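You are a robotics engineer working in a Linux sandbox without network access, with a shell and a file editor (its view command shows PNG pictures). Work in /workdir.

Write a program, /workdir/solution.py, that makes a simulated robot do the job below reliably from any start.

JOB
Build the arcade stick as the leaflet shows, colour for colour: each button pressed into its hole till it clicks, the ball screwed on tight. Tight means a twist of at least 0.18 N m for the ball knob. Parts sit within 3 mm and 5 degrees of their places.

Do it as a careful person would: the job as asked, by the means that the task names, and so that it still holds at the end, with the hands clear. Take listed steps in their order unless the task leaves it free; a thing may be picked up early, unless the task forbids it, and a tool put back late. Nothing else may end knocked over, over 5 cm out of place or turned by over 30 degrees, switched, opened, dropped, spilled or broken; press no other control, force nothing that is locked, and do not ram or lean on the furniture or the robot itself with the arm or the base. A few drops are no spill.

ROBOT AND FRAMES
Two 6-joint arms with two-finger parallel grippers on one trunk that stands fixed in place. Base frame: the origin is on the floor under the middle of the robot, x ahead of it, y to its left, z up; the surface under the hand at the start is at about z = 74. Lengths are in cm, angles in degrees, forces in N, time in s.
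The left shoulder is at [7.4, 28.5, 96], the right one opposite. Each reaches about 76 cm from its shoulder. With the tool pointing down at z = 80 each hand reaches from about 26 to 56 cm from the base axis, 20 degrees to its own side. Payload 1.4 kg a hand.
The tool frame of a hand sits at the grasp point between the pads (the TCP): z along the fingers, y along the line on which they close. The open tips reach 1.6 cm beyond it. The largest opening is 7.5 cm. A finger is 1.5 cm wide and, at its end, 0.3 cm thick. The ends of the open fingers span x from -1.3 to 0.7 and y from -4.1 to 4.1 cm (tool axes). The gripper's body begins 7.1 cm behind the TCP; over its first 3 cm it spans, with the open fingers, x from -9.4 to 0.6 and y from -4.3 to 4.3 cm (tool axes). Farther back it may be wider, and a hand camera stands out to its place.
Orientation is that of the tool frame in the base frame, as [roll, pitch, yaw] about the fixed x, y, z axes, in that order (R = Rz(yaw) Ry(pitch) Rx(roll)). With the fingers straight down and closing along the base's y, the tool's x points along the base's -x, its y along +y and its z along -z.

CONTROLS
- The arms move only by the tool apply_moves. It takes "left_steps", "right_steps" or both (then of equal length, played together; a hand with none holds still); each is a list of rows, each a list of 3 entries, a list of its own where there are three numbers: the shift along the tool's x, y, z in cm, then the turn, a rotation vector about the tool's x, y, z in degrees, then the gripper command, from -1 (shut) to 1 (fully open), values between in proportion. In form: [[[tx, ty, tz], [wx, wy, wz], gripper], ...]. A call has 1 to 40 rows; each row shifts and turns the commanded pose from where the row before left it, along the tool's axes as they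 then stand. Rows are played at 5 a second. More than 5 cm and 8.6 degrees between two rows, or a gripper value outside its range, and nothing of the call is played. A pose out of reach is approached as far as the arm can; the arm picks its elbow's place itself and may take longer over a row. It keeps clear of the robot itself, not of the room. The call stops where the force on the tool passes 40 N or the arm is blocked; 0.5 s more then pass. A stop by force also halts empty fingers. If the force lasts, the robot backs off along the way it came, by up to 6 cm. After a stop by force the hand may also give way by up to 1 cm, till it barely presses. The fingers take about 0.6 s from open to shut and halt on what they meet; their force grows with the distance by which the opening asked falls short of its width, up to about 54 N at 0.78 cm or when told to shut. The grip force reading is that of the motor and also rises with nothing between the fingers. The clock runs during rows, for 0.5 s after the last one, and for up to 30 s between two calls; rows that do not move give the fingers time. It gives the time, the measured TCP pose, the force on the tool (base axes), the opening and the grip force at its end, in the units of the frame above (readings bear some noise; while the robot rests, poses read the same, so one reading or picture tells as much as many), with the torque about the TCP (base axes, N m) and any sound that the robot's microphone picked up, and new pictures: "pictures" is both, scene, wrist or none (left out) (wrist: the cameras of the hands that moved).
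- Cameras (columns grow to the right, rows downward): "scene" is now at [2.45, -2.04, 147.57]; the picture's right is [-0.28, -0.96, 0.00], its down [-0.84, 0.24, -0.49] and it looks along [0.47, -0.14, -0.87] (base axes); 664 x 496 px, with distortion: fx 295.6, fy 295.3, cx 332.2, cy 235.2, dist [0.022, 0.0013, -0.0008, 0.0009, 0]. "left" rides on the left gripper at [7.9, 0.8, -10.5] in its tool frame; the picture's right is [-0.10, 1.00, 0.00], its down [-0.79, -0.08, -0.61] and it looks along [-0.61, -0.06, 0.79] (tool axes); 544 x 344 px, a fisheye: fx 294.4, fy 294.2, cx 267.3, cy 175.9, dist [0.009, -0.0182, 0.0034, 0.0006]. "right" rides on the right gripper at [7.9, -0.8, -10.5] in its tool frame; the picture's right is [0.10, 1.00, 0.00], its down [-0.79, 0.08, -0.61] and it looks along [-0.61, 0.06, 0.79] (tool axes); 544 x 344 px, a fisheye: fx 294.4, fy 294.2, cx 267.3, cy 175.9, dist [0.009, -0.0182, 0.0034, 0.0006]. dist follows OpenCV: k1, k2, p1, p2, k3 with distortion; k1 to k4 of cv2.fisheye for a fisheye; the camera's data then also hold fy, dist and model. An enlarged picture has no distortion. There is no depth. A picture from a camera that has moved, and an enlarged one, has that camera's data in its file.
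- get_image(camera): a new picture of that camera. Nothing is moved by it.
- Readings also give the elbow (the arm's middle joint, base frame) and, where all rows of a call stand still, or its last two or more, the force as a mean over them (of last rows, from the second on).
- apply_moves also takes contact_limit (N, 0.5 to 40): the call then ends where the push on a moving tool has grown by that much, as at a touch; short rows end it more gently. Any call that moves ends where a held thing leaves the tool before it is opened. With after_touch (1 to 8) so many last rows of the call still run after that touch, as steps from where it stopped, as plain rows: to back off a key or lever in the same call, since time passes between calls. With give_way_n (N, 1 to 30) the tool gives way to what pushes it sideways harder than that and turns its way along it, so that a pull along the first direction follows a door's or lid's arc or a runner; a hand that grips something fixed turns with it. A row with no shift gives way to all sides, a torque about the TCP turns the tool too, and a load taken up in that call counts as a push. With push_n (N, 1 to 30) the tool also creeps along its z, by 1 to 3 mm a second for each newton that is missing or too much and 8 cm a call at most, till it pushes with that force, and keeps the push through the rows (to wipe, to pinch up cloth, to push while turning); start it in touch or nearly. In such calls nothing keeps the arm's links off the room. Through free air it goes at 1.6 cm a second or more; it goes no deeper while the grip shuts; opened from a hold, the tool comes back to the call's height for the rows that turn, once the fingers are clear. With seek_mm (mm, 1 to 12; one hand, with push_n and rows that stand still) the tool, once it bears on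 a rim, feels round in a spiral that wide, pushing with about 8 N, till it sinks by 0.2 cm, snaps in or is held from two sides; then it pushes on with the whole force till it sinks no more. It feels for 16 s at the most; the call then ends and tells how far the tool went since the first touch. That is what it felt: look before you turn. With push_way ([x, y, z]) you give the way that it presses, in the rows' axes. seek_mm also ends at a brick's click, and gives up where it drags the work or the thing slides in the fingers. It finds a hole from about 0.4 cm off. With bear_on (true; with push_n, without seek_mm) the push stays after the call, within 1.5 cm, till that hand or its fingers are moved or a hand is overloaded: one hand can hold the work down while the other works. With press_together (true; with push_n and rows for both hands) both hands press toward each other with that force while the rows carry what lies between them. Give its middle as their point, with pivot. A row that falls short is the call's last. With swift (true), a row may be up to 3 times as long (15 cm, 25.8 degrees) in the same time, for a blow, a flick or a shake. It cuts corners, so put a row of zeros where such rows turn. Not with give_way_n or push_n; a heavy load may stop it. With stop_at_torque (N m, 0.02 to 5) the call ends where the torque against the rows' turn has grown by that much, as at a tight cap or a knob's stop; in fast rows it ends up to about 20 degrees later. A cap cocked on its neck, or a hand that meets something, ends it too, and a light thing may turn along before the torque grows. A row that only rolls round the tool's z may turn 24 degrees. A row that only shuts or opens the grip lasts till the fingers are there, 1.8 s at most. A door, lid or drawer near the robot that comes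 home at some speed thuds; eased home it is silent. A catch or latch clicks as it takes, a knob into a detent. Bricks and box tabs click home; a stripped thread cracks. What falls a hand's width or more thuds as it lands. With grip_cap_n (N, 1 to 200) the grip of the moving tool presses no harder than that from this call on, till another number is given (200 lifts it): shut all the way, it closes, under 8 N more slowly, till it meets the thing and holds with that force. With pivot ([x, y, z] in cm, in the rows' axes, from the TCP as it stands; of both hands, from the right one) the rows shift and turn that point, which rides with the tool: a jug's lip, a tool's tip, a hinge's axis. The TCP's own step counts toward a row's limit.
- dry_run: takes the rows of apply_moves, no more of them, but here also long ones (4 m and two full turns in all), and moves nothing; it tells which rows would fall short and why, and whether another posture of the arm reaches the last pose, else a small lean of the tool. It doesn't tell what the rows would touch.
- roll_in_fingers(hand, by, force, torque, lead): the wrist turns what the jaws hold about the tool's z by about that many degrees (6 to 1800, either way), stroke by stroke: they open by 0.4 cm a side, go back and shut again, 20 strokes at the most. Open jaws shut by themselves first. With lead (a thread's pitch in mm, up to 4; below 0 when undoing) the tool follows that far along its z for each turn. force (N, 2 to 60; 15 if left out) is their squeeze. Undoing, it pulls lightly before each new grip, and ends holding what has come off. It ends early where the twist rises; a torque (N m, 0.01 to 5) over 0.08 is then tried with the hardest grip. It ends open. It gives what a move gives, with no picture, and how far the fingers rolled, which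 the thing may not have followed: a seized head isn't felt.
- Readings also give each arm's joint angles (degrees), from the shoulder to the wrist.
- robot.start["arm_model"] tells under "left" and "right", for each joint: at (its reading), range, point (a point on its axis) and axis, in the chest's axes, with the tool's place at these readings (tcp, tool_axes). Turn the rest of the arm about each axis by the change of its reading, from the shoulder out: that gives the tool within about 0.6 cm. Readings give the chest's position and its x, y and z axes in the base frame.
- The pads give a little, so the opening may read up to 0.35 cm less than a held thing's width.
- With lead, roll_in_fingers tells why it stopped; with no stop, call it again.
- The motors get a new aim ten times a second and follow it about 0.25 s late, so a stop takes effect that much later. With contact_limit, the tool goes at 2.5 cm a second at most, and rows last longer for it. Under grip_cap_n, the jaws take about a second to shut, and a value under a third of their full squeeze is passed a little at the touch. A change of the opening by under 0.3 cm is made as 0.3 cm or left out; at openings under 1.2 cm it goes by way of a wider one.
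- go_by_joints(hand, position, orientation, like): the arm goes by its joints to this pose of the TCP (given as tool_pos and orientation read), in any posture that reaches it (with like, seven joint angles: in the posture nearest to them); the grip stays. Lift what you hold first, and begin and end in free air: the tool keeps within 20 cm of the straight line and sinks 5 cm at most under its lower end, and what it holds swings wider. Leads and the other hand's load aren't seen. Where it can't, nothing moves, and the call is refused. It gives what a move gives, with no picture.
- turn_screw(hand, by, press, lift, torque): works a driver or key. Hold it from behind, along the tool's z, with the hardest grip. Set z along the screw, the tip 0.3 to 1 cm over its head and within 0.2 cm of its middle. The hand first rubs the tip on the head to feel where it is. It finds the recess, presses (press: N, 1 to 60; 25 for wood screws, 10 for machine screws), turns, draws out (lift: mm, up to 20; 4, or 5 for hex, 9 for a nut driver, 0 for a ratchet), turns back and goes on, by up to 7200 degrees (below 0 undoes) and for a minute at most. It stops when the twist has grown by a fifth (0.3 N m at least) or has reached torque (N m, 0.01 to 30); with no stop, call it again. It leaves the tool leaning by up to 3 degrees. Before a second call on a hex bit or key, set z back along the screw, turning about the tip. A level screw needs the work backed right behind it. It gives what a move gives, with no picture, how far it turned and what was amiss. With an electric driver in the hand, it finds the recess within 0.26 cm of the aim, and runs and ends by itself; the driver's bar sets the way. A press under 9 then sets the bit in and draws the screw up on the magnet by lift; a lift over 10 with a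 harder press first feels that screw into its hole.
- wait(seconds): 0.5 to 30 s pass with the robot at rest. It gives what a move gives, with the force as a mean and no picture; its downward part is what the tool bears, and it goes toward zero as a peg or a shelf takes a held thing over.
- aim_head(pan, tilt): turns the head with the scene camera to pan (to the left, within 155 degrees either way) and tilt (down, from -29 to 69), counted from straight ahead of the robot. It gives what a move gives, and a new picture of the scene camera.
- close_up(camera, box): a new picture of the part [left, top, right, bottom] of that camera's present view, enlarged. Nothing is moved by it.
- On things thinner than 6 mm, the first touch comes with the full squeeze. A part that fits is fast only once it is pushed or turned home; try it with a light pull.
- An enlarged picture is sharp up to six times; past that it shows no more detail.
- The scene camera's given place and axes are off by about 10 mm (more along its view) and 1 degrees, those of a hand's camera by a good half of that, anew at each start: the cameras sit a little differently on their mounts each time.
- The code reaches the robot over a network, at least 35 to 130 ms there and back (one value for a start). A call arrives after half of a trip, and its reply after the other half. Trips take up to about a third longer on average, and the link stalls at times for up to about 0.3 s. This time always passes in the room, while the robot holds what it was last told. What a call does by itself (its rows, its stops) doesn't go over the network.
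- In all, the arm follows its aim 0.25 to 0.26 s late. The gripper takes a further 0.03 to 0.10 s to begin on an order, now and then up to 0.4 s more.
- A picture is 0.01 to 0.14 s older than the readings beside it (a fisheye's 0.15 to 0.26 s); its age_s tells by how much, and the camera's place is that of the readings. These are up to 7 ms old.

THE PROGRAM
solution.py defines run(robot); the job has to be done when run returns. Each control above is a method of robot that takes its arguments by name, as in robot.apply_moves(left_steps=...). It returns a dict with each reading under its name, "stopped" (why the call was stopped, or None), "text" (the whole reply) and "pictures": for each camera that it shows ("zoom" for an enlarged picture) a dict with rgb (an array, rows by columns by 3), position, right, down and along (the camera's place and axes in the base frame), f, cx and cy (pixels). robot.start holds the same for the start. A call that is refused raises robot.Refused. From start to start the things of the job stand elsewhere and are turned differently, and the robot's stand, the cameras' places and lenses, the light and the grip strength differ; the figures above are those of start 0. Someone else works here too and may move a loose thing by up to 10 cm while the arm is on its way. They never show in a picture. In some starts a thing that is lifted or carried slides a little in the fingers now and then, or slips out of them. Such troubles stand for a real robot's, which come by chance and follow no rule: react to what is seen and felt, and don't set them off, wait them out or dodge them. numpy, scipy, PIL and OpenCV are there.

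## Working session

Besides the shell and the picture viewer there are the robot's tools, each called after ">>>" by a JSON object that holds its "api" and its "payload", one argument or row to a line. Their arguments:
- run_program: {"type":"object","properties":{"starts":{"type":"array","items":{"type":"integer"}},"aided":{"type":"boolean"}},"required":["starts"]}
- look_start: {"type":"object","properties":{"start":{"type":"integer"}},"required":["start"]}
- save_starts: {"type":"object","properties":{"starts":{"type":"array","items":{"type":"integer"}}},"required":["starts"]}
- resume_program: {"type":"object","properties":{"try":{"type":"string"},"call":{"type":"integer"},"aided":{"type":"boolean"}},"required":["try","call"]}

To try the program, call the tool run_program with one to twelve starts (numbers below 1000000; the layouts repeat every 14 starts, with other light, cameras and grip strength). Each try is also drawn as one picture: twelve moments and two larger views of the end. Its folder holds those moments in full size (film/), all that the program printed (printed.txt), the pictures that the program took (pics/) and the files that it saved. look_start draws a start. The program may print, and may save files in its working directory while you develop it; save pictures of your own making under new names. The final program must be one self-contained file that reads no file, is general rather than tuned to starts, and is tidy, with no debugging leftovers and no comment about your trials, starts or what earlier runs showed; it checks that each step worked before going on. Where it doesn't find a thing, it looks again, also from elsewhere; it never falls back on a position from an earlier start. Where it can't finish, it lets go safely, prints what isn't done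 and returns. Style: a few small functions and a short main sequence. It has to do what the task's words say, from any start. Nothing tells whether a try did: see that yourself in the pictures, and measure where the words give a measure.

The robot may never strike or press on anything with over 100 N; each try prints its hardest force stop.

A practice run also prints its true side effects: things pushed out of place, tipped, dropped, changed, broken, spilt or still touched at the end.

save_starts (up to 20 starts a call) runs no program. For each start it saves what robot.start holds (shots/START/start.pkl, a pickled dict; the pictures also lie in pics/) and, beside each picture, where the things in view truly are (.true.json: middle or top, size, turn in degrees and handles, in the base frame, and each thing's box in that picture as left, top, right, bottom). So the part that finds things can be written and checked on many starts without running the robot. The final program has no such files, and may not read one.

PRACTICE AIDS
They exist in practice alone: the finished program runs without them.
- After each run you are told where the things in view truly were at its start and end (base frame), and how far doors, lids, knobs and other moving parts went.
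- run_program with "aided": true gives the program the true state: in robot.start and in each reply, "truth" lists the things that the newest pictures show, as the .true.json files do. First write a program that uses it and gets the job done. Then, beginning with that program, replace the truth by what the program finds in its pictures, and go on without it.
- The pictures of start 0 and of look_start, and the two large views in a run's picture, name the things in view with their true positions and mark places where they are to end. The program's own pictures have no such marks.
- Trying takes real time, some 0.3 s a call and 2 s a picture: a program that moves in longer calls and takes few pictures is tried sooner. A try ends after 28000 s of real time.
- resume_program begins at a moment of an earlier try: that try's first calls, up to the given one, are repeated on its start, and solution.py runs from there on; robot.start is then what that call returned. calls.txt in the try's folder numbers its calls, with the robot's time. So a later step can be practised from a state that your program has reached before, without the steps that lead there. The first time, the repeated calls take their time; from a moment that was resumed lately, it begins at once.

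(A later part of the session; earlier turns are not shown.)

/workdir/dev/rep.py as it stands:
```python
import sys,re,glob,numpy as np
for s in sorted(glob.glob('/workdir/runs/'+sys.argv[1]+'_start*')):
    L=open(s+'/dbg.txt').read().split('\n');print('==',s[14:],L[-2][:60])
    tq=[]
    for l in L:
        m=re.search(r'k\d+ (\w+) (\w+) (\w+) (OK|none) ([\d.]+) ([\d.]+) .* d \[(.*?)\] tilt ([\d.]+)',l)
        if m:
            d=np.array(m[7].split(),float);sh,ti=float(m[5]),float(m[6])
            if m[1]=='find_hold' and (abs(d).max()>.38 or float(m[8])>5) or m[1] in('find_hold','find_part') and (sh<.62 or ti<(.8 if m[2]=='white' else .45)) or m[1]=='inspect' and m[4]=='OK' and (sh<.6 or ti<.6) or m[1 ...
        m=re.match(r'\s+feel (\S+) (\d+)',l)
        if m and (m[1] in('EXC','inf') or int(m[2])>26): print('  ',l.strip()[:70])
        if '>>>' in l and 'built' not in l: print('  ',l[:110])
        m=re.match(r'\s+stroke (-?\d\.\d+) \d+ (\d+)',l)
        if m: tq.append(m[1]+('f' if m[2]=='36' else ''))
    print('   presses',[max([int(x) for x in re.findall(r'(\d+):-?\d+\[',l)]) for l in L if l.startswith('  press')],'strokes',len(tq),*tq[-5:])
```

>>> {"api": "run_program", "payload": {
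  "starts": [70,71,72,73,74,75,76,77,81,82,83,87]
}}

```text
start 70: the program ran to its end; ended at 1362 s after 826 calls; force stops 0; side effects: none; picture: runs/037_start70/film.png
truly, at the start (base frame, cm): arcade stick case middle [58.0, -12.0, 79.2], turned -90.0 degrees; shaft sleeve middle [39.8, 0.3, 75.3], turned -46.0 degrees; dust washer middle [51.2, 12.0, 75.8], turned -90.0 degrees; arcade button middle [52.1, -38.9, 76.3], turned -165.0 degrees; arcade button middle [32.5, -2.1, 75.4], turned -154.0 degrees; arcade button middle [35.3, -16.0, 75.4], turned 177.0 degrees; arcade button middle [32.7, -8.4, 75.4], turned -164.0 degrees; arcade button middle [43.4, -42.2, 75.4], turned -12.0 degrees; arcade button middle [32.9, 16.4, 75.4], turned -71.0 degrees; arcade button middle [31.0, 6.2, 75.4], turned 93.0 degrees; arcade button middle [34.7, -37.7, 75.4], turned 161.0 degrees; ball knob middle [35.6, -27.7, 75.7], turned -142.0 degrees; arcade stick work board middle [57.2, -12.0, 74.8], turned -90.0 degrees
truly, at the end (base frame, cm): arcade stick case middle [58.2, -11.9, 79.2], turned -90.0 degrees; shaft sleeve middle [58.2, -4.2, 81.2], turned -34.0 degrees; dust washer middle [58.2, -4.2, 80.0], turned -112.0 degrees; arcade button middle [59.8, -11.1, 79.3], turned -138.0 degrees; arcade button middle [61.0, -14.8, 79.3], turned 146.0 degrees; arcade button middle [61.0, -18.4, 79.3], turned -175.0 degrees; arcade button middle [57.1, -17.8, 79.3], turned -157.0 degrees; arcade button middle [55.9, -10.5, 79.3], turned 62.0 degrees; arcade button middle [57.1, -14.2, 79.3], turned -146.0 degrees; arcade button middle [60.1, -22.1, 79.3], turned 64.0 degrees; arcade button middle [56.3, -21.5, 79.3], turned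 -162.0 degrees; ball knob middle [58.2, -4.1, 84.1], turned -164.0 degrees; teal t-shirt middle [60.2, 32.0, 75.1], its own corners (two of the hem, then the upper outer ends) [[44.5, 27.4, 74.9], [44.5, 36.6, 75.0], [54.7, 42.0, 75.0], [54.7, 21.9, 75.0]], the middle of its top edge [41.9, 32.0, 74.2], 28% lying open
The arcade stick is built.

start 71: the program ran to its end; ended at 1554 s after 984 calls; force stops 0; side effects: none; picture: runs/037_start71/film.png
truly, at the start (base frame, cm): arcade stick case middle [58.0, -7.0, 79.2], turned -90.0 degrees; shaft sleeve middle [26.9, 2.3, 75.3], turned -164.0 degrees; dust washer middle [51.2, 17.0, 75.8], turned -90.0 degrees; arcade button middle [35.7, -29.3, 75.4], turned 176.0 degrees; arcade button middle [44.0, 15.1, 76.3], turned -90.0 degrees; arcade button middle [33.6, -11.8, 75.4], turned 115.0 degrees; arcade button middle [34.6, -3.9, 75.4], turned -37.0 degrees; arcade button middle [42.5, -26.7, 76.3], turned -148.0 degrees; arcade button middle [29.2, 15.2, 75.4], turned 95.0 degrees; arcade button middle [35.2, 4.2, 75.4], turned 62.0 degrees; arcade button middle [36.4, -21.6, 75.4], turned 81.0 degrees; ball knob middle [41.0, -39.5, 75.7], turned 51.0 degrees; arcade stick work board middle [57.2, -7.0, 74.8], turned -90.0 degrees
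truly, at the end (base frame, cm): arcade stick case middle [58.2, -7.0, 79.2], turned -90.0 degrees; shaft sleeve middle [58.2, 0.8, 81.2], turned -111.0 degrees; dust washer middle [58.1, 0.8, 80.0], turned -111.0 degrees; arcade button middle [57.0, -9.3, 79.3], turned -139.0 degrees; arcade button middle [60.9, -9.9, 79.3], turned -98.0 degrees; arcade button middle [55.9, -5.6, 79.3], turned 130.0 degrees; arcade button middle [57.0, -12.9, 79.3], turned -45.0 degrees; arcade button middle [60.9, -13.5, 79.3], turned -125.0 degrees; arcade button middle [59.8, -6.2, 79.3], turned 58.0 degrees; arcade button middle [60.1, -17.2, 79.3], turned 32.0 degrees; arcade button middle [56.2, -16.6, 79.3], turned 95.0 degrees; ball knob middle [58.2, 0.8, 84.1], turned 52.0 degrees; teal t-shirt middle [60.2, 37.0, 75.1], its own corners (two of the hem, then the upper outer ends) [[44.5, 32.4, 74.9], [44.5, 41.6, 75.0], [54.7, 47.0, 75.0], [54.7, 26.9, 75.0]], the middle of its top edge [41.9, 37.0, 74.2], 28% lying open
The arcade stick is built.

start 72: the program ran to its end; ended at 1517 s after 881 calls; force stops 0; side effects: none; picture: runs/037_start72/film.png
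truly, at the start (base frame, cm): arcade stick case middle [63.6, -0.6, 79.2], turned -89.0 degrees; shaft sleeve middle [43.1, 4.1, 75.3], turned -152.0 degrees; dust washer middle [56.6, 23.3, 75.8], turned -89.0 degrees; arcade button middle [63.6, -24.8, 76.3], turned -22.0 degrees; arcade button middle [37.3, 15.1, 75.4], turned 60.0 degrees; arcade button middle [39.4, -4.3, 75.4], turned 156.0 degrees; arcade button middle [35.9, 6.1, 75.4], turned -23.0 degrees; arcade button middle [55.5, -22.0, 76.3], turned -103.0 degrees; arcade button middle [49.6, 2.4, 76.3], turned -89.0 degrees; arcade button middle [42.9, 22.7, 75.4], turned 4.0 degrees; arcade button middle [49.6, -23.2, 76.3], turned 144.0 degrees; ball knob middle [35.9, -18.2, 75.7], turned -122.0 degrees; arcade stick work board middle [62.8, -0.6, 74.8], turned -89.0 degrees
truly, at the end (base frame, cm): arcade stick case middle [63.7, -0.7, 79.2], turned -90.0 degrees; shaft sleeve middle [63.7, 7.1, 81.2], turned -134.0 degrees; dust washer middle [63.7, 7.1, 80.0], turned -112.0 degrees; arcade button middle [62.6, -2.9, 79.3], turned 8.0 degrees; arcade button middle [66.6, -3.5, 79.3], turned 53.0 degrees; arcade button middle [66.6, -7.1, 79.3], turned 148.0 degrees; arcade button middle [65.8, -10.8, 79.3], turned -53.0 degrees; arcade button middle [61.4, 0.7, 79.3], turned -109.0 degrees; arcade button middle [65.3, 0.1, 79.3], turned -59.0 degrees; arcade button middle [62.7, -6.6, 79.3], turned -10.0 degrees; arcade button middle [61.9, -10.2, 79.3], turned 151.0 degrees; ball knob middle [63.7, 7.1, 84.1], turned -130.0 degrees
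The arcade stick is built.

start 73: the program ran to its end; ended at 1615 s after 955 calls; force stops 0; side effects: none; picture: runs/037_start73/film.png
truly, at the start (base frame, cm): arcade stick case middle [63.0, -7.0, 79.2], turned -90.0 degrees; shaft sleeve middle [44.7, 18.7, 75.3], turned -141.0 degrees; dust washer middle [56.2, 17.0, 75.8], turned -90.0 degrees; arcade button middle [49.1, -34.2, 76.3], turned -96.0 degrees; arcade button middle [35.9, 0.1, 75.4], turned 76.0 degrees; arcade button middle [39.7, -11.6, 75.4], turned 86.0 degrees; arcade button middle [41.3, 12.6, 75.4], turned 153.0 degrees; arcade button middle [39.8, -33.9, 75.4], turned -25.0 degrees; arcade button middle [42.4, 1.1, 75.4], turned -50.0 degrees; arcade button middle [49.8, 19.8, 76.3], turned -93.0 degrees; arcade button middle [55.6, -37.2, 75.6], turned -11.0 degrees; ball knob middle [49.5, -27.0, 76.6], turned 176.0 degrees
truly, at the end (base frame, cm): arcade stick case middle [63.1, -7.0, 79.2], turned -90.0 degrees; shaft sleeve middle [63.1, 0.8, 81.2], turned -156.0 degrees; dust washer middle [63.0, 0.8, 80.0], turned -120.0 degrees; arcade button middle [64.7, -6.2, 79.3], turned -66.0 degrees; arcade button middle [65.9, -9.9, 79.3], turned 76.0 degrees; arcade button middle [65.9, -13.5, 79.3], turned 86.0 degrees; arcade button middle [65.1, -17.2, 79.3], turned 116.0 degrees; arcade button middle [60.8, -5.6, 79.3], turned 4.0 degrees; arcade button middle [62.0, -9.3, 79.3], turned -43.0 degrees; arcade button middle [62.0, -12.9, 79.3], turned -100.0 degrees; arcade button middle [61.2, -16.6, 79.3], turned 33.0 degrees; ball knob middle [63.2, 0.8, 84.1], turned 143.0 degrees
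The arcade stick is built.

start 74: the program ran to its end; ended at 1474 s after 936 calls; force stops 1, the hardest at 40 N; side effects: none; picture: runs/037_start74/film.png
truly, at the start (base frame, cm): arcade stick case middle [58.0, -7.0, 79.2], turned -90.0 degrees; shaft sleeve middle [39.9, 18.6, 74.7], turned 90.0 degrees; dust washer middle [51.2, 17.0, 75.8], turned -90.0 degrees; arcade button middle [32.2, -18.6, 75.4], turned 30.0 degrees; arcade button middle [45.4, 18.0, 76.3], turned -14.0 degrees; arcade button middle [32.4, -5.4, 75.4], turned -102.0 degrees; arcade button middle [35.1, -11.7, 75.4], turned 171.0 degrees; arcade button middle [37.5, -27.8, 75.4], turned -28.0 degrees; arcade button middle [36.5, 4.0, 75.4], turned 122.0 degrees; arcade button middle [35.9, 16.1, 75.4], turned 140.0 degrees; arcade button middle [44.8, -29.7, 76.3], turned 55.0 degrees; ball knob middle [56.0, -31.0, 76.6], turned -121.0 degrees; arcade stick work board middle [57.2, -7.0, 74.8], turned -90.0 degrees
truly, at the end (base frame, cm): arcade stick case middle [58.2, -7.0, 79.2], turned -90.0 degrees; shaft sleeve middle [58.2, 0.8, 81.2], turned -4.0 degrees; dust washer middle [58.2, 0.7, 80.0], turned -120.0 degrees; arcade button middle [57.1, -9.3, 79.3], turned 30.0 degrees; arcade button middle [56.3, -16.6, 79.3], turned -29.0 degrees; arcade button middle [61.0, -13.5, 79.3], turned -110.0 degrees; arcade button middle [57.1, -12.9, 79.3], turned 169.0 degrees; arcade button middle [55.9, -5.6, 79.3], turned -13.0 degrees; arcade button middle [59.8, -6.2, 79.3], turned 106.0 degrees; arcade button middle [60.2, -17.2, 79.3], turned 102.0 degrees; arcade button middle [61.0, -9.9, 79.3], turned 91.0 degrees; ball knob middle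 [58.2, 0.8, 84.1], turned -131.0 degrees; teal t-shirt middle [60.2, 37.0, 75.1], its own corners (two of the hem, then the upper outer ends) [[44.5, 32.4, 74.9], [44.5, 41.6, 75.0], [54.7, 47.0, 75.0], [54.7, 26.9, 75.0]], the middle of its top edge [41.9, 37.0, 74.2], 28% lying open
The arcade stick is built.

start 75: the program ran to its end; ended at 1457 s after 875 calls; force stops 1, the hardest at 40 N; side effects: none; picture: runs/037_start75/film.png
truly, at the start (base frame, cm): arcade stick case middle [58.0, -2.0, 79.2], turned -90.0 degrees; shaft sleeve middle [31.5, 23.0, 75.3], turned 140.0 degrees; dust washer middle [51.2, 22.0, 75.8], turned -90.0 degrees; arcade button middle [33.8, -23.3, 75.4], turned 29.0 degrees; arcade button middle [35.3, -3.0, 75.4], turned 152.0 degrees; arcade button middle [30.6, 3.4, 75.4], turned 178.0 degrees; arcade button middle [29.3, 13.2, 75.4], turned 37.0 degrees; arcade button middle [37.8, -13.7, 75.4], turned -83.0 degrees; arcade button middle [44.0, 1.2, 76.3], turned -90.0 degrees; arcade button middle [45.1, 20.4, 76.3], turned 71.0 degrees; arcade button middle [30.8, -9.2, 75.4], turned 117.0 degrees; ball knob middle [51.1, -27.0, 76.6], turned 116.0 degrees; arcade stick work board middle [57.2, -2.0, 74.8], turned -90.0 degrees
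truly, at the end (base frame, cm): arcade stick case middle [58.1, -2.0, 79.2], turned -90.0 degrees; shaft sleeve middle [58.1, 5.8, 81.2], turned 160.0 degrees; dust washer middle [58.1, 5.8, 80.0], turned -112.0 degrees; arcade button middle [57.0, -4.3, 79.3], turned 59.0 degrees; arcade button middle [60.9, -4.9, 79.3], turned 145.0 degrees; arcade button middle [55.8, -0.6, 79.3], turned 175.0 degrees; arcade button middle [57.0, -7.9, 79.3], turned 15.0 degrees; arcade button middle [60.9, -8.5, 79.3], turned -75.0 degrees; arcade button middle [59.7, -1.2, 79.3], turned -97.0 degrees; arcade button middle [60.1, -12.2, 79.3], turned 42.0 degrees; arcade button middle [56.2, -11.6, 79.3], turned 95.0 degrees; ball knob middle [58.1, 5.8, 84.1], turned 111.0 degrees; teal t-shirt middle [60.2, 42.0, 75.1], its own corners (two of the hem, then the upper outer ends) [[44.5, 37.4, 74.9], [44.5, 46.6, 75.0], [54.7, 52.0, 75.0], [54.7, 31.9, 75.0]], the middle of its top edge [41.9, 42.0, 74.2], 28% lying open
The arcade stick is built.

start 76: the program ran to its end; ended at 1412 s after 844 calls; force stops 0; side effects: none; picture: runs/037_start76/film.png
truly, at the start (base frame, cm): arcade stick case middle [63.0, -2.0, 79.2], turned -90.0 degrees; shaft sleeve middle [50.6, -1.4, 76.2], turned 1.0 degrees; dust washer middle [56.2, 22.0, 75.8], turned -90.0 degrees; arcade button middle [37.8, -14.7, 75.4], turned -171.0 degrees; arcade button middle [30.0, 8.1, 75.4], turned -73.0 degrees; arcade button middle [49.0, -5.1, 76.3], turned -90.0 degrees; arcade button middle [48.1, 19.5, 76.3], turned -34.0 degrees; arcade button middle [40.3, -20.5, 75.4], turned -114.0 degrees; arcade button middle [42.3, 0.8, 75.4], turned -99.0 degrees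; arcade button middle [35.5, 4.8, 75.4], turned 176.0 degrees; arcade button middle [49.3, -26.8, 76.3], turned -166.0 degrees; ball knob middle [56.4, -26.8, 76.6], turned 156.0 degrees; arcade stick work board middle [62.2, -2.0, 74.8], turned -90.0 degrees
truly, at the end (base frame, cm): arcade stick case middle [63.1, -2.0, 79.2], turned -90.0 degrees; shaft sleeve middle [63.2, 5.7, 81.2], turned 21.0 degrees; dust washer middle [63.2, 5.8, 80.0], turned -121.0 degrees; arcade button middle [62.0, -4.3, 79.3], turned -157.0 degrees; arcade button middle [65.9, -4.9, 79.3], turned -88.0 degrees; arcade button middle [65.9, -8.5, 79.3], turned -113.0 degrees; arcade button middle [62.0, -7.9, 79.3], turned -49.0 degrees; arcade button middle [60.8, -0.6, 79.3], turned -100.0 degrees; arcade button middle [64.7, -1.2, 79.3], turned -114.0 degrees; arcade button middle [65.1, -12.2, 79.3], turned 139.0 degrees; arcade button middle [61.2, -11.6, 79.3], turned -143.0 degrees; ball knob middle [63.1, 5.8, 84.1], turned 140.0 degrees
The arcade stick is built.

start 77: the program ran to its end; ended at 89 s after 72 calls; force stops 0; side effects: none; picture: runs/037_start77/film.png
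truly, at the start (base frame, cm): arcade stick case middle [58.0, -7.0, 79.2], turned -90.0 degrees; shaft sleeve middle [34.6, 5.7, 75.3], turned -70.0 degrees; dust washer middle [51.2, 17.0, 75.8], turned -90.0 degrees; arcade button middle [51.6, -38.6, 75.4], turned 166.0 degrees; arcade button middle [31.1, 0.1, 75.4], turned -148.0 degrees; arcade button middle [37.4, -3.9, 75.4], turned -95.0 degrees; arcade button middle [22.9, 4.6, 75.4], turned 91.0 degrees; arcade button middle [31.7, -25.3, 75.4], turned -172.0 degrees; arcade button middle [43.8, 16.3, 76.3], turned 173.0 degrees; arcade button middle [31.9, -10.1, 75.4], turned -123.0 degrees; arcade button middle [43.3, -29.6, 76.3], turned -62.0 degrees; ball knob middle [50.4, -31.6, 76.6], turned 120.0 degrees; arcade stick work board middle [57.2, -7.0, 74.8], turned -90.0 degrees
truly, at the end (base frame, cm): arcade stick case middle [58.0, -7.0, 79.2], turned -90.0 degrees; shaft sleeve middle [34.6, 5.7, 75.3], turned -70.0 degrees; dust washer middle [51.2, 17.0, 75.8], turned -90.0 degrees; arcade button middle [51.6, -38.6, 75.4], turned 166.0 degrees; arcade button middle [31.1, 0.1, 75.4], turned -148.0 degrees; arcade button middle [37.4, -3.9, 75.4], turned -95.0 degrees; arcade button middle [22.9, 4.6, 75.4], turned 91.0 degrees; arcade button middle [31.7, -25.3, 75.4], turned -172.0 degrees; arcade button middle [43.8, 16.3, 76.3], turned 173.0 degrees; arcade button middle [31.9, -10.1, 75.4], turned -123.0 degrees; arcade button middle [43.3, -29.6, 76.3], turned -62.0 degrees; ball knob middle [50.4, -31.6, 76.6], turned 120.0 degrees; teal t-shirt middle [60.2, 37.0, 75.1], its own corners (two of the hem, then the upper outer ends) [[44.5, 32.4, 74.9], [44.5, 41.6, 75.0],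 [54.7, 47.0, 75.0], [54.7, 26.9, 75.0]], the middle of its top edge [41.9, 37.0, 74.2], 28% lying open
Not finished: the right fingertips were not seen. Fitted so far: nothing.

start 81: the program ran to its end; ended at 1497 s after 858 calls; force stops 0; side effects: none; picture: runs/037_start81/film.png
truly, at the start (base frame, cm): arcade stick case middle [58.0, -2.0, 79.2], turned -90.0 degrees; shaft sleeve middle [40.0, 3.2, 75.3], turned 107.0 degrees; dust washer middle [51.2, 22.0, 75.8], turned -90.0 degrees; arcade button middle [37.1, -14.6, 75.4], turned 130.0 degrees; arcade button middle [41.7, 22.6, 76.3], turned -2.0 degrees; arcade button middle [34.1, 15.9, 75.4], turned -65.0 degrees; arcade button middle [44.0, 7.5, 76.3], turned -90.0 degrees; arcade button middle [39.0, -29.6, 75.6], turned 20.0 degrees; arcade button middle [33.9, 6.0, 75.4], turned -158.0 degrees; arcade button middle [32.9, -4.1, 75.4], turned 171.0 degrees; arcade button middle [34.7, -32.4, 75.4], turned 40.0 degrees; ball knob middle [56.4, -28.7, 76.6], turned 39.0 degrees; arcade stick work board middle [57.2, -2.0, 74.8], turned -90.0 degrees
truly, at the end (base frame, cm): arcade stick case middle [58.1, -2.0, 79.2], turned -90.0 degrees; shaft sleeve middle [58.1, 5.8, 81.2], turned 82.0 degrees; dust washer middle [58.2, 5.8, 80.0], turned -105.0 degrees; arcade button middle [57.0, -4.3, 79.3], turned 160.0 degrees; arcade button middle [60.9, -4.9, 79.3], turned -16.0 degrees; arcade button middle [60.9, -8.5, 79.3], turned -95.0 degrees; arcade button middle [60.1, -12.2, 79.3], turned -104.0 degrees; arcade button middle [55.8, -0.6, 79.3], turned -31.0 degrees; arcade button middle [59.7, -1.2, 79.3], turned -180.0 degrees; arcade button middle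 [57.0, -7.9, 79.3], turned 163.0 degrees; arcade button middle [56.2, -11.6, 79.3], turned 77.0 degrees; ball knob middle [58.1, 5.8, 84.1], turned 46.0 degrees; teal t-shirt middle [60.2, 42.0, 75.1], its own corners (two of the hem, then the upper outer ends) [[44.5, 37.4, 74.9], [44.5, 46.6, 75.0], [54.7, 52.0, 75.0], [54.7, 31.9, 75.0]], the middle of its top edge [41.9, 42.0, 74.2], 28% lying open
The arcade stick is built.

start 82: the program ran to its end; ended at 1448 s after 902 calls; force stops 1, the hardest at 40 N; side effects: none; picture: runs/037_start82/film.png
truly, at the start (base frame, cm): arcade stick case middle [58.0, -2.0, 79.2], turned -90.0 degrees; shaft sleeve middle [36.7, 5.0, 75.3], turned -142.0 degrees; dust washer middle [51.2, 22.0, 75.8], turned -90.0 degrees; arcade button middle [50.4, -22.5, 76.3], turned 5.0 degrees; arcade button middle [44.0, 20.1, 76.3], turned -90.0 degrees; arcade button middle [36.3, -3.8, 75.4], turned -63.0 degrees; arcade button middle [37.1, 10.0, 75.4], turned -143.0 degrees; arcade button middle [51.7, -31.9, 75.6], turned -175.0 degrees; arcade button middle [44.0, 1.2, 76.3], turned -90.0 degrees; arcade button middle [31.4, 8.6, 75.4], turned 86.0 degrees; arcade button middle [41.6, -25.3, 76.3], turned 157.0 degrees; ball knob middle [39.9, -30.9, 75.7], turned -91.0 degrees; arcade stick work board middle [57.2, -2.0, 74.8], turned -90.0 degrees
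truly, at the end (base frame, cm): arcade stick case middle [58.1, -2.0, 79.2], turned -90.0 degrees; shaft sleeve middle [58.1, 5.7, 81.2], turned -129.0 degrees; dust washer middle [58.1, 5.7, 80.0], turned -112.0 degrees; arcade button middle [57.0, -4.3, 79.3], turned 14.0 degrees; arcade button middle [56.2, -11.6, 79.3], turned -150.0 degrees; arcade button middle [60.9, -8.5, 79.3], turned -78.0 degrees; arcade button middle [57.0, -7.9, 79.3], turned -162.0 degrees; arcade button middle [55.8, -0.6, 79.3], turned -15.0 degrees; arcade button middle [59.7, -1.2, 79.3], turned -105.0 degrees; arcade button middle [60.1, -12.2, 79.3], turned 57.0 degrees; arcade button middle [60.9, -4.9, 79.3], turned 179.0 degrees; ball knob middle [58.1, 5.8, 84.1], turned -120.0 degrees; teal t-shirt middle [60.2, 42.0, 75.1], its own corners (two of the hem, then the upper outer ends) [[44.5, 37.4, 74.9], [44.5, 46.6, 75.0], [54.7, 52.0, 75.0], [54.7, 31.9, 75.0]], the middle of its top edge [41.9, 42.0, 74.2], 28% lying open
The arcade stick is built.

start 83: the program ran to its end; ended at 1153 s after 506 calls; force stops 0; side effects: none; picture: runs/037_start83/film.png
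truly, at the start (base frame, cm): arcade stick case middle [63.0, -7.0, 79.2], turned -90.0 degrees; shaft sleeve middle [35.8, -2.1, 75.3], turned -94.0 degrees; dust washer middle [56.2, 17.0, 75.8], turned -90.0 degrees; arcade button middle [58.5, -37.5, 75.6], turned 9.0 degrees; arcade button middle [35.4, 9.5, 75.4], turned -89.0 degrees; arcade button middle [37.4, -13.0, 75.4], turned -137.0 degrees; arcade button middle [34.5, 18.9, 75.4], turned 65.0 degrees; arcade button middle [40.1, -26.8, 75.4], turned 15.0 degrees; arcade button middle [36.7, 3.2, 75.4], turned -164.0 degrees; arcade button middle [46.9, 12.4, 76.3], turned -170.0 degrees; arcade button middle [51.2, -31.5, 76.3], turned -74.0 degrees; ball knob middle [58.2, -28.5, 76.6], turned -114.0 degrees; arcade stick work board middle [62.2, -7.0, 74.8], turned -90.0 degrees
truly, at the end (base frame, cm): arcade stick case middle [63.0, -7.0, 79.2], turned -90.0 degrees; shaft sleeve middle [35.8, -2.1, 75.3], turned -94.0 degrees; dust washer middle [56.2, 17.0, 75.8], turned -90.0 degrees; arcade button middle [58.5, -37.5, 75.6], turned 9.0 degrees; arcade button middle [65.8, -9.8, 79.3], turned -141.0 degrees; arcade button middle [65.8, -13.5, 79.3], turned -121.0 degrees; arcade button middle [31.3, 10.8, 75.4], turned 50.0 degrees; arcade button middle [40.1, -26.8, 75.4], turned 15.0 degrees; arcade button middle [64.6, -6.2, 79.3], turned -134.0 degrees; arcade button middle [36.9, 5.0, 75.4], turned 175.0 degrees; arcade button middle [51.2, -31.5, 76.3], turned -74.0 degrees; ball knob middle [58.2, -28.5, 76.6], turned -114.0 degrees
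Not finished: the white button could not be fitted. Fitted so far: red button, yellow button, green button.

start 87: the program ran to its end; ended at 1557 s after 962 calls; force stops 0; side effects: none; picture: runs/037_start87/film.png
truly, at the start (base frame, cm): arcade stick case middle [63.0, -7.0, 79.2], turned -90.0 degrees; shaft sleeve middle [44.7, 18.7, 75.3], turned -141.0 degrees; dust washer middle [56.2, 17.0, 75.8], turned -90.0 degrees; arcade button middle [49.1, -34.2, 76.3], turned -96.0 degrees; arcade button middle [35.9, 0.1, 75.4], turned 76.0 degrees; arcade button middle [39.7, -11.6, 75.4], turned 86.0 degrees; arcade button middle [41.3, 12.6, 75.4], turned 153.0 degrees; arcade button middle [39.8, -33.9, 75.4], turned -25.0 degrees; arcade button middle [42.4, 1.1, 75.4], turned -50.0 degrees; arcade button middle [49.8, 19.8, 76.3], turned -93.0 degrees; arcade button middle [55.6, -37.2, 75.6], turned -11.0 degrees; ball knob middle [49.5, -27.0, 76.6], turned 176.0 degrees; arcade stick work board middle [62.2, -7.0, 74.8], turned -90.0 degrees
truly, at the end (base frame, cm): arcade stick case middle [63.2, -7.0, 79.2], turned -90.0 degrees; shaft sleeve middle [63.2, 0.8, 81.2], turned -164.0 degrees; dust washer middle [63.2, 0.8, 80.0], turned -103.0 degrees; arcade button middle [62.1, -9.3, 79.3], turned -43.0 degrees; arcade button middle [66.0, -9.9, 79.3], turned 24.0 degrees; arcade button middle [66.0, -13.5, 79.3], turned 94.0 degrees; arcade button middle [65.1, -17.2, 79.3], turned 115.0 degrees; arcade button middle [60.9, -5.6, 79.3], turned 5.0 degrees; arcade button middle [64.8, -6.2, 79.3], turned -73.0 degrees; arcade button middle [62.1, -12.9, 79.3], turned -107.0 degrees; arcade button middle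 [61.2, -16.6, 79.3], turned 50.0 degrees; ball knob middle [63.2, 0.8, 84.1], turned 139.0 degrees
The arcade stick is built.
```

```bash
cd /workdir/dev; python3 rep.py 037 | cut -c1-260 | head -150
```

```text
== 037_start70 end call 826 t 1362.3 wall 2199
   presses [15, 15, 15, 15, 15, 15, 15, 15] strokes 27 0.06 0.07 0.29 0.59f 0.44f
== 037_start71 end call 984 t 1553.5 wall 2436
   k94 inspect blue sleeve OK 0.81 0.53 [-31.16   9.28  -4.8 ] d [-0.17 -0.23 -0.1 ] tilt 0.2
   >>> Setback: the ball did not get tight.
   presses [15, 15, 15, 15, 15, 15, 15, 15] strokes 45 0.29f 0.54f 0.29f 0.31f 0.31f
== 037_start72 end call 881 t 1517.0 wall 2394
   k44 inspect white button OK 0.58 1.00 [-27.94   6.93  -3.93] d [-0.73 -0.04  0.57] tilt 0.3
   k45 inspect white button OK 0.58 1.00 [-20.86  23.35  -3.9 ] d [-0.86 -0.31  0.6 ] tilt 0.4
   k82 inspect white button OK 0.57 1.00 [-20.84  23.36  -3.93] d [-0.85 -0.3   0.57] tilt 0.4
   k109 find_hold blue sleeve OK 0.99 0.87 [0.22 7.2  7.57] d [ 0.38 -0.18 -0.07] tilt 5.5
   feel 1.54 42 foot [ 0.05 -0.06  1.75] | 2.9(0.7) 2.9(0.3) 3.0(1.7) 2.5
   k120 find_part orange washer OK 0.99 0.38 [-6.75 24.04 -4.21] d [-0.02  0.01 -0.02] tilt 0.3
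   presses [15, 15, 15, 15, 15, 15, 15, 15] strokes 28 0.10 0.01 0.19 0.48f 0.56f
== 037_start73 end call 955 t 1615.1 wall 2469
   k27 inspect green button OK 0.75 0.56 [-23.36  -4.56  -4.29] d [ 0.84 -0.68  0.21] tilt 0.1
   feel 0.7 47 foot [ 0.06 -0.04  0.9 ] | 2.9(1.6) 2.7(1.4) 2.7(1.4) 2.6(
   >>> Setback: the left arm was stopped (out of reach).
   >>> Setback: the left arm was stopped (out of reach).
   presses [15, 15, 15, 15, 15, 15, 15, 15] strokes 33 0.04 0.39 0.38f 0.40f 0.65f
== 037_start74 end call 936 t 1473.7 wall 2303
   feel EXC 18 foot [ 0.   -0.15 -0.42] | 1.6(0.4) 1.3(0.4) 1.1(0.5) 0.9(
   >>> Setback: the right arm was stopped (stopped in row 1 (right hand): the force on the tool passed its limit 
   k127 find_hold orange washer OK 0.99 1.00 [0.67 8.31 6.69] d [ 0.06 -0.03  0.36] tilt 5.4
   presses [15, 15, 15, 15, 15, 15, 15, 15] strokes 28 0.07 0.26 0.28f 0.67f 0.46f
== 037_start75 end call 875 t 1456.9 wall 2245
   k28 find_part green button none 0.13 0.28 [-27.76   6.07  -2.99] d [-0.38  0.73  1.51] tilt 1.2
   >>> Setback: the green button is not where it was.
   feel EXC 16 foot [-0.    0.01 -0.01] | 1.5(0.2) 1.3(0.4) 1.1(0.2) 0.8(
   >>> Setback: the right arm was stopped (stopped in row 1 (right hand): the force on the tool passed its limit 
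   presses [15, 15, 15, 15, 15, 15, 15, 15] strokes 29 0.23 0.27f 0.26f 0.30f 0.30f
== 037_start76 end call 844 t 1411.8 wall 2234
   k90 find_hold white button OK 0.84 0.92 [-0.6  -5.16  5.34] d [0.22 0.17 0.49] tilt 1.2
   k120 find_part orange washer OK 1.00 0.18 [-6.8  24.03 -4.16] d [-0.01  0.    0.03] tilt 0.5
   presses [15, 15, 15, 15, 15, 15, 15, 15] strokes 30 0.22 0.32f 0.30f 0.32f 0.32f
== 037_start77 end call 72 t 89.2 wall 149
   >>> Not finished: the right fingertips were not seen. Fitted so far: nothing.
   presses [] strokes 0
== 037_start81 end call 858 t 1496.8 wall 2448
   k62 tumbled green button OK 0.56 0.95 [-19.58 -27.67  -4.3 ] d [-0.05 -0.06  0.2 ] tilt 89.0
   >>> Setback: no loose green button is in sight.
   k67 find_part green button none 0.13 0.02 [-19.94 -26.85  -4.73] d [-0.77  0.82 -0.33] tilt 84.4
   >>> Setback: the green button is not where it was.
   presses [15, 15, 15, 15, 15, 15, 15, 15] strokes 28 0.10 0.13 0.32 0.39f 0.40f
== 037_start82 end call 902 t 1447.7 wall 2316
   feel EXC 20 foot [-0.02 -0.02 -0.2 ] | 1.4(0.9) 1.0(0.5) 0.8(0.9) 0.6(
   >>> Setback: the right arm was stopped (stopped in row 1 (right hand): the force on the tool passed its limit 
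   presses [15, 18, 15, 15, 15, 15, 15, 18] strokes 29 0.08 0.38 0.20f 0.33f 0.59f
== 037_start83 end call 506 t 1153.3 wall 2026
   k17 find_part yellow button OK 0.76 0.44 [-27.66  16.51  -4.54] d [-0.02  0.06 -0.04] tilt 0.0
   k21 find_hold yellow button OK 0.92 0.43 [ 2.87 -2.8   2.49] d [-0.01 -0.    0.01] tilt 0.7
   k44 inspect white button OK 0.59 1.00 [-28.69  25.78  -4.  ] d [-0.73 -0.27  0.5 ] tilt 0.3
   k45 inspect white button OK 0.57 1.00 [-16.43  19.3   -3.04] d [-1.01 -0.27  0.56] tilt 0.2
   k48 find_part white button none 0.81 0.69 [-28.66  26.04  -4.18] d [-0.17  0.13  0.32] tilt 0.6
   >>> Setback: the white button is not where it was.
   k56 inspect white button OK 0.59 1.00 [-28.69  25.78  -4.  ] d [-0.73 -0.27  0.5 ] tilt 0.4
   k57 inspect white button OK 0.57 1.00 [-16.43  19.3   -3.03] d [-1.01 -0.27  0.57] tilt 0.2
   k60 find_part white button OK 0.83 0.74 [-28.68  26.06  -4.2 ] d [-0.19  0.14  0.3 ] tilt 0.6
   k61 find_part white button none 0.83 0.03 [-28.51  26.    -4.52] d [-0.02  0.09 -0.02] tilt 0.3
   >>> Setback: the white button is not where it was.
   k69 inspect white button OK 0.59 1.00 [-28.69  25.78  -4.01] d [-0.73 -0.27  0.49] tilt 0.3
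   k70 inspect white button OK 0.57 1.00 [-16.43  19.3   -3.04] d [-1.01 -0.27  0.56] tilt 0.3
   k83 inspect white button OK 0.58 1.00 [-16.43  19.3   -3.05] d [-1.   -0.27  0.55] tilt 0.3
   k86 find_part white button none 0.82 0.68 [-26.15  18.    -4.28] d [-0.11  0.04  0.22] tilt 0.4
   >>> Setback: the white button is not where it was.
   k94 inspect white button OK 0.59 1.00 [-26.24  17.89  -4.06] d [-0.68 -0.19  0.44] tilt 0.4
   k95 inspect white button OK 0.55 1.00 [-16.42  19.31  -3.05] d [-1.   -0.12  0.55] tilt 0.3
   k98 find_part white button none 0.84 0.68 [-26.22  18.01  -4.29] d [-0.18  0.06  0.21] tilt 0.4
   >>> Setback: the white button is not where it was.
   k107 inspect white button OK 0.57 1.00 [-16.42  19.3   -3.05] d [-1.   -0.27  0.55] tilt 0.3
   k120 inspect white button OK 0.56 1.00 [-16.42  19.31  -3.06] d [-1.   -0.27  0.54] tilt 0.3
   k123 find_part white button none 0.82 0.68 [-20.17  11.9   -4.36] d [-0.12 -0.01  0.14] tilt 0.3
   >>> Setback: the white button is not where it was.
   k132 inspect white button OK 0.57 1.00 [-16.42  19.3   -3.05] d [-1.   -0.27  0.55] tilt 0.3
   k135 find_part white button none 0.85 0.68 [-20.21  11.94  -4.37] d [-0.17  0.03  0.13] tilt 0.3
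   >>> Setback: the white button is not where it was.
   k144 inspect white button OK 0.56 1.00 [-16.42  19.3   -3.05] d [-1.   -0.27  0.55] tilt 0.3
   k157 inspect white button OK 0.57 1.00 [-16.43  19.3   -3.05] d [-1.   -0.27  0.55] tilt 0.3
   k160 find_part white button none 0.84 0.68 [-31.95  18.    -4.27] d [-0.19  0.16  0.23] tilt 0.6
   >>> Setback: the white button is not where it was.
   k169 inspect white button OK 0.57 1.00 [-16.43  19.3   -3.05] d [-1.   -0.27  0.55] tilt 0.3
   k172 find_part white button none 0.83 0.66 [-31.93  17.94  -4.27] d [-0.17  0.1   0.23] tilt 0.6
   >>> Setback: the white button is not where it was.
   k181 inspect white button OK 0.58 1.00 [-16.43  19.3   -3.05] d [-1.   -0.27  0.55] tilt 0.3
   k201 find_part white button none 0.85 0.68 [-31.95  17.98  -4.27] d [-0.19  0.14  0.23] tilt 0.5
   >>> Setback: the white button is not where it was.
   k215 find_part white button none 0.85 0.68 [-31.96  17.99  -4.3 ] d [-0.2   0.16  0.2 ] tilt 0.6
   >>> Setback: the white button is not where it was.
   >>> Not finished: the white button could not be fitted. Fitted so far: red button, yellow button, green button
   presses [15, 15, 15] strokes 0
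== 037_start87 end call 962 t 1557.3 wall 2417
   k43 inspect white button OK 0.58 1.00 [-13.56  26.66  -2.97] d [-1.1  -0.51  0.63] tilt 0.4
   k80 inspect white button OK 0.59 1.00 [-13.52  26.68  -3.08] d [-1.06 -0.34  0.52] tilt 0.5
   feel 0.01 44 foot [ 0.16 -0.11  0.14] | 3.1(0.5) 2.9(0.8) 2.9(0.5) 2.9
   >>> Setback: the left arm was stopped (out of reach).
   presses [15, 15, 15, 15, 15, 15, 15, 15] strokes 32 0.12 0.25 0.25f 0.58f 0.89f
```

```bash
cd /workdir/runs; cat 037_start77/dbg.txt | cut -c1-250; ls 037_start77/pics | tail -12; grep -n "== white" -A70 037_start83/dbg.txt | cut -c1-300 | head -120
```

```text
    k0 find_case marks 579 cam z 69.0 [ 0.04 -0.02 -0.03 -0.75  0.06  0.43]
>>> Not finished: the right fingertips were not seen. Fitted so far: nothing.
end call 72 t 89.2 wall 149
064_zoom.json
064_zoom.png
067_zoom.json
067_zoom.png
072_zoom.json
072_zoom.png
075_zoom.json
075_zoom.png
080_zoom.json
080_zoom.png
083_zoom.json
083_zoom.png
83:== white button [  2.   -10.15   0.  ] call 205 t 314.5 wall 498
84-    k0 find_case marks 541 cam z 68.5 [0. 0. 0. 0. 0. 0.]
85-    k37 seated white button none 0.31 0.35 [  1.99 -10.16  -0.49] d [-0.01 -0.01  0.01] tilt 1.1 
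86-    survey r(-5,-30) r(-0,1) y(-13,-24) y(1,-2) g(-23,-19) g(1,-6) w(-44,37) w(-44,-34) w(-44,-23) w(-28,26) w(-15,20) w(6,40) b(-27,5) b(-5,-21) o(-7,23) o(1,1)
87-    k38 inspect white button none 0.23 0.99 [-43.26  37.57  -4.54] d [ 0.95  0.23 -0.04] tilt 83.1 
88-    k39 tumbled white button none 0.35 1.00 [-43.22  38.88  -4.65] d [ 0.99  1.55 -0.15] tilt 77.5 
89-    k40 inspect white button none 0.20 1.00 [-43.22 -32.93  -4.8 ] d [ 0.69  0.88 -0.3 ] tilt 83.4 
90-    k41 tumbled white button none 0.43 0.99 [-43.18 -33.57  -4.7 ] d [ 0.73  0.24 -0.2 ] tilt 77.6 
91-    k42 inspect white button none 0.18 1.00 [-43.57 -22.45  -4.65] d [ 0.34  0.83 -0.15] tilt 83.4 
92-    k43 tumbled white button none 0.41 0.99 [-43.13 -22.98  -4.97] d [ 0.78  0.31 -0.47] tilt 77.6 
93-    k44 inspect white button OK 0.59 1.00 [-28.69  25.78  -4.  ] d [-0.73 -0.27  0.5 ] tilt 0.3 
94-    k45 inspect white button OK 0.57 1.00 [-16.43  19.3   -3.04] d [-1.01 -0.27  0.56] tilt 0.2 
95-    k46 inspect white button none 0.22 0.97 [ 6.73 40.23 -3.73] d [ 1.15 -0.11  0.77] tilt 83.6 
96-    k47 tumbled white button none 0.24 0.89 [ 6.68 40.18 -3.98] d [ 1.11 -0.17  0.52] tilt 153.7 
97-  plan right lean 40 from [-28.48  25.92  -6.  ] to None
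98-    k48 find_part white button none 0.81 0.69 [-28.66  26.04  -4.18] d [-0.17  0.13  0.32] tilt 0.6 
99->>> Setback: the white button is not where it was.
100-    k0 find_case marks 541 cam z 68.5 [ 0. -0. -0.  0. -0.  0.]
101-    k49 seated white button none 0.30 0.35 [  1.99 -10.17  -0.49] d [-0.01 -0.02  0.01] tilt 0.8 
102-    survey r(-5,-30) r(0,1) y(-13,-24) y(1,-2) g(-23,-19) g(2,-6) w(-44,37) w(-44,-34) w(-44,-23) w(-28,26) w(-15,20) w(5,41) b(-27,5) b(-5,-21) o(-7,23) o(1,1)
103-    k50 inspect white button none 0.25 0.99 [-43.31  37.4   -4.32] d [0.9  0.06 0.18] tilt 83.1 
104-    k51 tumbled white button none 0.31 1.00 [-43.21  38.84  -4.48] d [1.   1.51 0.02] tilt 75.5 
105-    k52 inspect white button none 0.19 0.99 [-43.21 -32.93  -4.84] d [ 0.7   0.89 -0.34] tilt 83.5 
106-    k53 tumbled white button none 0.43 1.00 [-43.23 -34.43  -4.5 ] d [ 0.68 -0.62  0.  ] tilt 77.6 
107-    k54 inspect white button none 0.22 1.00 [-43.25 -22.66  -4.56] d [ 0.81  0.62 -0.06] tilt 83.4 
108-    k55 tumbled white button none 0.46 0.99 [-43.19 -22.73  -4.72] d [ 0.87  0.55 -0.22] tilt 77.6 
109-    k56 inspect white button OK 0.59 1.00 [-28.69  25.78  -4.  ] d [-0.73 -0.27  0.5 ] tilt 0.4 
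110-    k57 inspect white button OK 0.57 1.00 [-16.43  19.3   -3.03] d [-1.01 -0.27  0.57] tilt 0.2 
111-    k58 inspect white button none 0.21 1.00 [ 5.09 42.27 -3.55] d [0.42 1.02 0.95] tilt 83.4 
112-    k59 tumbled white button none 0.43 1.00 [ 4.95 42.2  -3.04] d [0.28 0.96 1.46] tilt 118.0 
113-  plan right lean 40 from [-28.48  25.92  -6.  ] to None
114-    k60 find_part white button OK 0.83 0.74 [-28.68  26.06  -4.2 ] d [-0.19  0.14  0.3 ] tilt 0.6 
115-    k61 find_part white button none 0.83 0.03 [-28.51  26.    -4.52] d [-0.02  0.09 -0.02] tilt 0.3 
116->>> Setback: the white button is not where it was.
117-    k0 find_case marks 541 cam z 68.5 [-0. -0.  0.  0.  0. -0.]
118-    k62 seated white button none 0.30 0.34 [  1.99 -10.16  -0.49] d [-0.01 -0.01  0.01] tilt 1.2 
119-    survey r(-5,-30) r(0,1) y(-13,-24) y(1,-2) g(-23,-19) g(1,-6) w(-44,37) w(-44,-34) w(-44,-23) w(-28,26) w(-15,20) w(6,40) b(-27,5) b(-5,-21) o(-7,23) o(1,1)
120-    k63 inspect white button none 0.25 0.99 [-43.28  37.53  -4.47] d [0.93 0.2  0.03] tilt 83.2 
121-    k64 tumbled white button none 0.29 1.00 [-43.21  38.87  -4.49] d [1.   1.53 0.01] tilt 75.6 
122-    k65 inspect white button none 0.19 0.99 [-43.41 -32.74  -4.96] d [ 0.5   1.07 -0.46] tilt 83.4 
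123-    k66 tumbled white button none 0.42 1.00 [-43.22 -34.41  -4.51] d [ 0.69 -0.6  -0.01] tilt 77.5 
124-    k67 inspect white button none 0.19 1.00 [-43.58 -22.32  -4.59] d [ 0.32  0.96 -0.09] tilt 83.4 
125-    k68 tumbled white button none 0.45 1.00 [-43.12 -22.87  -5.  ] d [ 0.79  0.41 -0.5 ] tilt 77.7 
126-    k69 inspect white button OK 0.59 1.00 [-28.69  25.78  -4.01] d [-0.73 -0.27  0.49] tilt 0.3 
127-    k70 inspect white button OK 0.57 1.00 [-16.43  19.3   -3.04] d [-1.01 -0.27  0.56] tilt 0.3 
128-    k71 inspect white button none 0.25 0.90 [ 7.03 40.05 -4.  ] d [ 1.   -0.14  0.5 ] tilt 83.6 
129-    k72 tumbled white button none 0.23 0.89 [ 6.68 40.25 -3.96] d [0.65 0.06 0.54] tilt 150.5 
130-  plan left lean 12 from [-28.48  25.92  -6.  ] to (array([-26.,  18.,  -6.]), array([0., 0., 1.]))
131-    k73 find_part white button OK 0.79 1.00 [-28.96  26.11  -4.3 ] d [-0.47  0.19  0.2 ] tilt 0.5 
132-    k74 find_part white button OK 0.87 0.98 [-28.51  25.86  -4.54] d [-0.02 -0.05 -0.04] tilt 0.3 
133-    picked tool [-28.77  26.01  -2.96] dq [-0.19  0.64  0.11 -0.27 -0.39 -0.23] F [0.5, 1.0, 1.8] w 3.19 23.4
134-    feel 1.42 12 foot [-0.06 -0.03  1.48] | 2.4(0.4) 2.1(0.8) 2.0(1.2) 1.8(0.7) 1.5(1.3) 1.5(1.0) 1.5(0.9) 1.4(0.8) 1.4(0.8,0.5:4) 1.4(1.0,1:7) 1.4(0.6,1.5:5)
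135-    k0 find_case marks 539 cam z 68.5 [-0.  0.  0.  0.  0.  0.]
136-    k75 seated white button none 0.30 0.35 [  1.99 -10.16  -0.49] d [-0.01 -0.01  0.01] tilt 0.9 
137-    survey r(-5,-30) r(0,1) y(-13,-24) y(1,-2) g(-23,-19) g(2,-6) w(-44,37) w(-44,-34) w(-44,-23) w(-26,18) w(-15,20) w(6,40) b(-27,5) b(-5,-21) o(-7,23) o(1,1)
138-    k76 inspect white button none 0.21 1.00 [-43.38  38.58  -4.08] d [0.83 1.1  0.42] tilt 83.2 
139-    k77 tumbled white button none 0.27 1.00 [-43.4   38.84  -3.85] d [0.81 1.35 0.65] tilt 74.3 
140-    k78 inspect white button none 0.20 1.00 [-43.58 -34.09  -4.18] d [ 0.33 -0.28  0.32] tilt 83.7 
141-    k79 tumbled white button none 0.46 1.00 [-43.22 -33.54  -4.54] d [ 0.69  0.27 -0.04] tilt 77.8 
142-    k80 inspect white button none 0.21 1.00 [-43.31 -23.57  -4.24] d [ 0.75 -0.29  0.26] tilt 83.2 
143-    k81 tumbled white button none 0.46 0.99 [-43.18 -22.71  -4.75] d [ 0.87  0.58 -0.25] tilt 77.8 
144-    k82 inspect white button OK 0.60 1.00 [-26.23  17.89  -4.08] d [-0.67 -0.19  0.42] tilt 0.4 
145-    k83 inspect white button OK 0.58 1.00 [-16.43  19.3   -3.05] d [-1.   -0.27  0.55] tilt 0.3 
146-    k84 inspect white button none 0.23 0.93 [ 6.83 40.06 -3.77] d [0.65 0.02 0.73] tilt 83.6 
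147-    k85 tumbled white button none 0.23 0.90 [ 6.93 40.05 -3.93] d [0.75 0.01 0.57] tilt 105.1 
148-  plan right lean 40 from [-26.03  17.96  -6.  ] to None
149-    k86 find_part white button none 0.82 0.68 [-26.15  18.    -4.28] d [-0.11  0.04  0.22] tilt 0.4 
150->>> Setback: the white button is not where it was.
151-    k0 find_case marks 542 cam z 68.5 [ 0. -0. -0. -0.  0. -0.]
152-    k87 seated white button none 0.30 0.38 [  2.   -10.17  -0.45] d [-0.   -0.02  0.05] tilt 2.5 
153-    survey r(-5,-30) r(0,1) y(-13,-24) y(1,-2) g(-23,-19) g(2,-6) w(-44,37) w(-44,-34) w(-44,-23) w(-26,18) w(-15,19) w(6,40) b(-27,5) b(-5,-21) o(-7,23) o(1,1)
```

```bash
cd /workdir/dev; cat ov2.py; cat fp.py; python3 ov2.py /tmp/a.png 3 0.8 037_start83/k048 037_start83/k061 037_start83/k073 037_start83/k044 037_start83/k045 037_start83/k021; cd ../runs/037_start77/pics; python3 - <<E
import cv2,numpy as np
ims=[cv2.resize(cv2.imread(f'{n:03d}_zoom.png'),(480,480)) for n in (64,67,72,75,80,83)]
cv2.imwrite('/tmp/b.png',np.vstack([np.hstack(ims[:3]),np.hstack(ims[3:])]))
E
```

```text
import sys,pickle,cv2,numpy as np
from reg import *
from mont import mont
ims=[]
for f in sys.argv[4:]:
    d=pickle.load(open(glob.glob('/workdir/runs/'+f+'*')[0],'rb'));v=mkview(d);im=np.ascontiguousarray(d['rgb'][:,:,::-1])
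    if 'P' in d:
        _,uv,_=trace(v,globals()[d['shape'].upper()],d['P'])
        for p in uv[::2]: cv2.circle(im,tuple(np.int32(p*16)),12,(255,0,255),-1,cv2.LINE_AA,4)
    if im.shape[0]==544: im=np.ascontiguousarray(im[::-1,::-1])
    cv2.putText(im,f,(3,20),0,0.6,(0,255,255),2);ims.append(im)
mont(ims,sys.argv[1],int(sys.argv[2]),float(sys.argv[3]))
from core import *
import glob,pickle,sys
from mont import mont
np.set_printoptions(precision=2,suppress=True,linewidth=200)
def mk(f):
    d=pickle.load(open(glob.glob('/workdir/runs/'+f+'*')[0],'rb'));v=View.__new__(View);v.rgb=d['rgb'].astype(np.float32);v.f=d['f'];v.centre=d['centre'];v.size=np.array(v.rgb.shape[1::-1]);v.T=d['T'];v.jaws=d.get('jaws');return v
def draw(v):
    im=cv2.resize(v.rgb.astype(np.uint8)[:,:,::-1],None,fx=2,fy=2,interpolation=cv2.INTER_CUBIC)
    for u in v.pixel(MARKS[0]): cv2.circle(im,tuple(np.int32(u*2+.5)),1,(255,0,255),-1)
    p,f,a=find_marks(v,mark_maps(v),v.T,2.5)
    for u in f: cv2.circle(im,tuple(np.int32(u*2+.5)),2,(0,255,0),-1)
    return np.ascontiguousarray(im[::-1,::-1])
if __name__=='__main__':
  ims=[]
  for f,p,d,r in (('025_start0/k115',STICK+3.5*UP,(.19,-.04,0),(-.68,.16,-5.02)),('025_start4/k092',HOLES[7],(.78,.13,-.33),(-.83,-1.8,-1.29))):
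    v=mk(f);ims.append(draw(v)[500:1000]);O=pose(p+d)@pose(R=turn(r))@pose(-p);v.T=B=inv(O)@v.T
    ims.append(draw(v)[500:1000])
    print('direct',fit_panel(v,(.4,1),(8,5,3,2.5)),to_vector(v.T@inv(B)));v.T=B
    slide_to_panel(v,1.2);print('slide',to_vector(v.T@inv(B)))
  mont(ims,'/tmp/a.png',2,.7)
```

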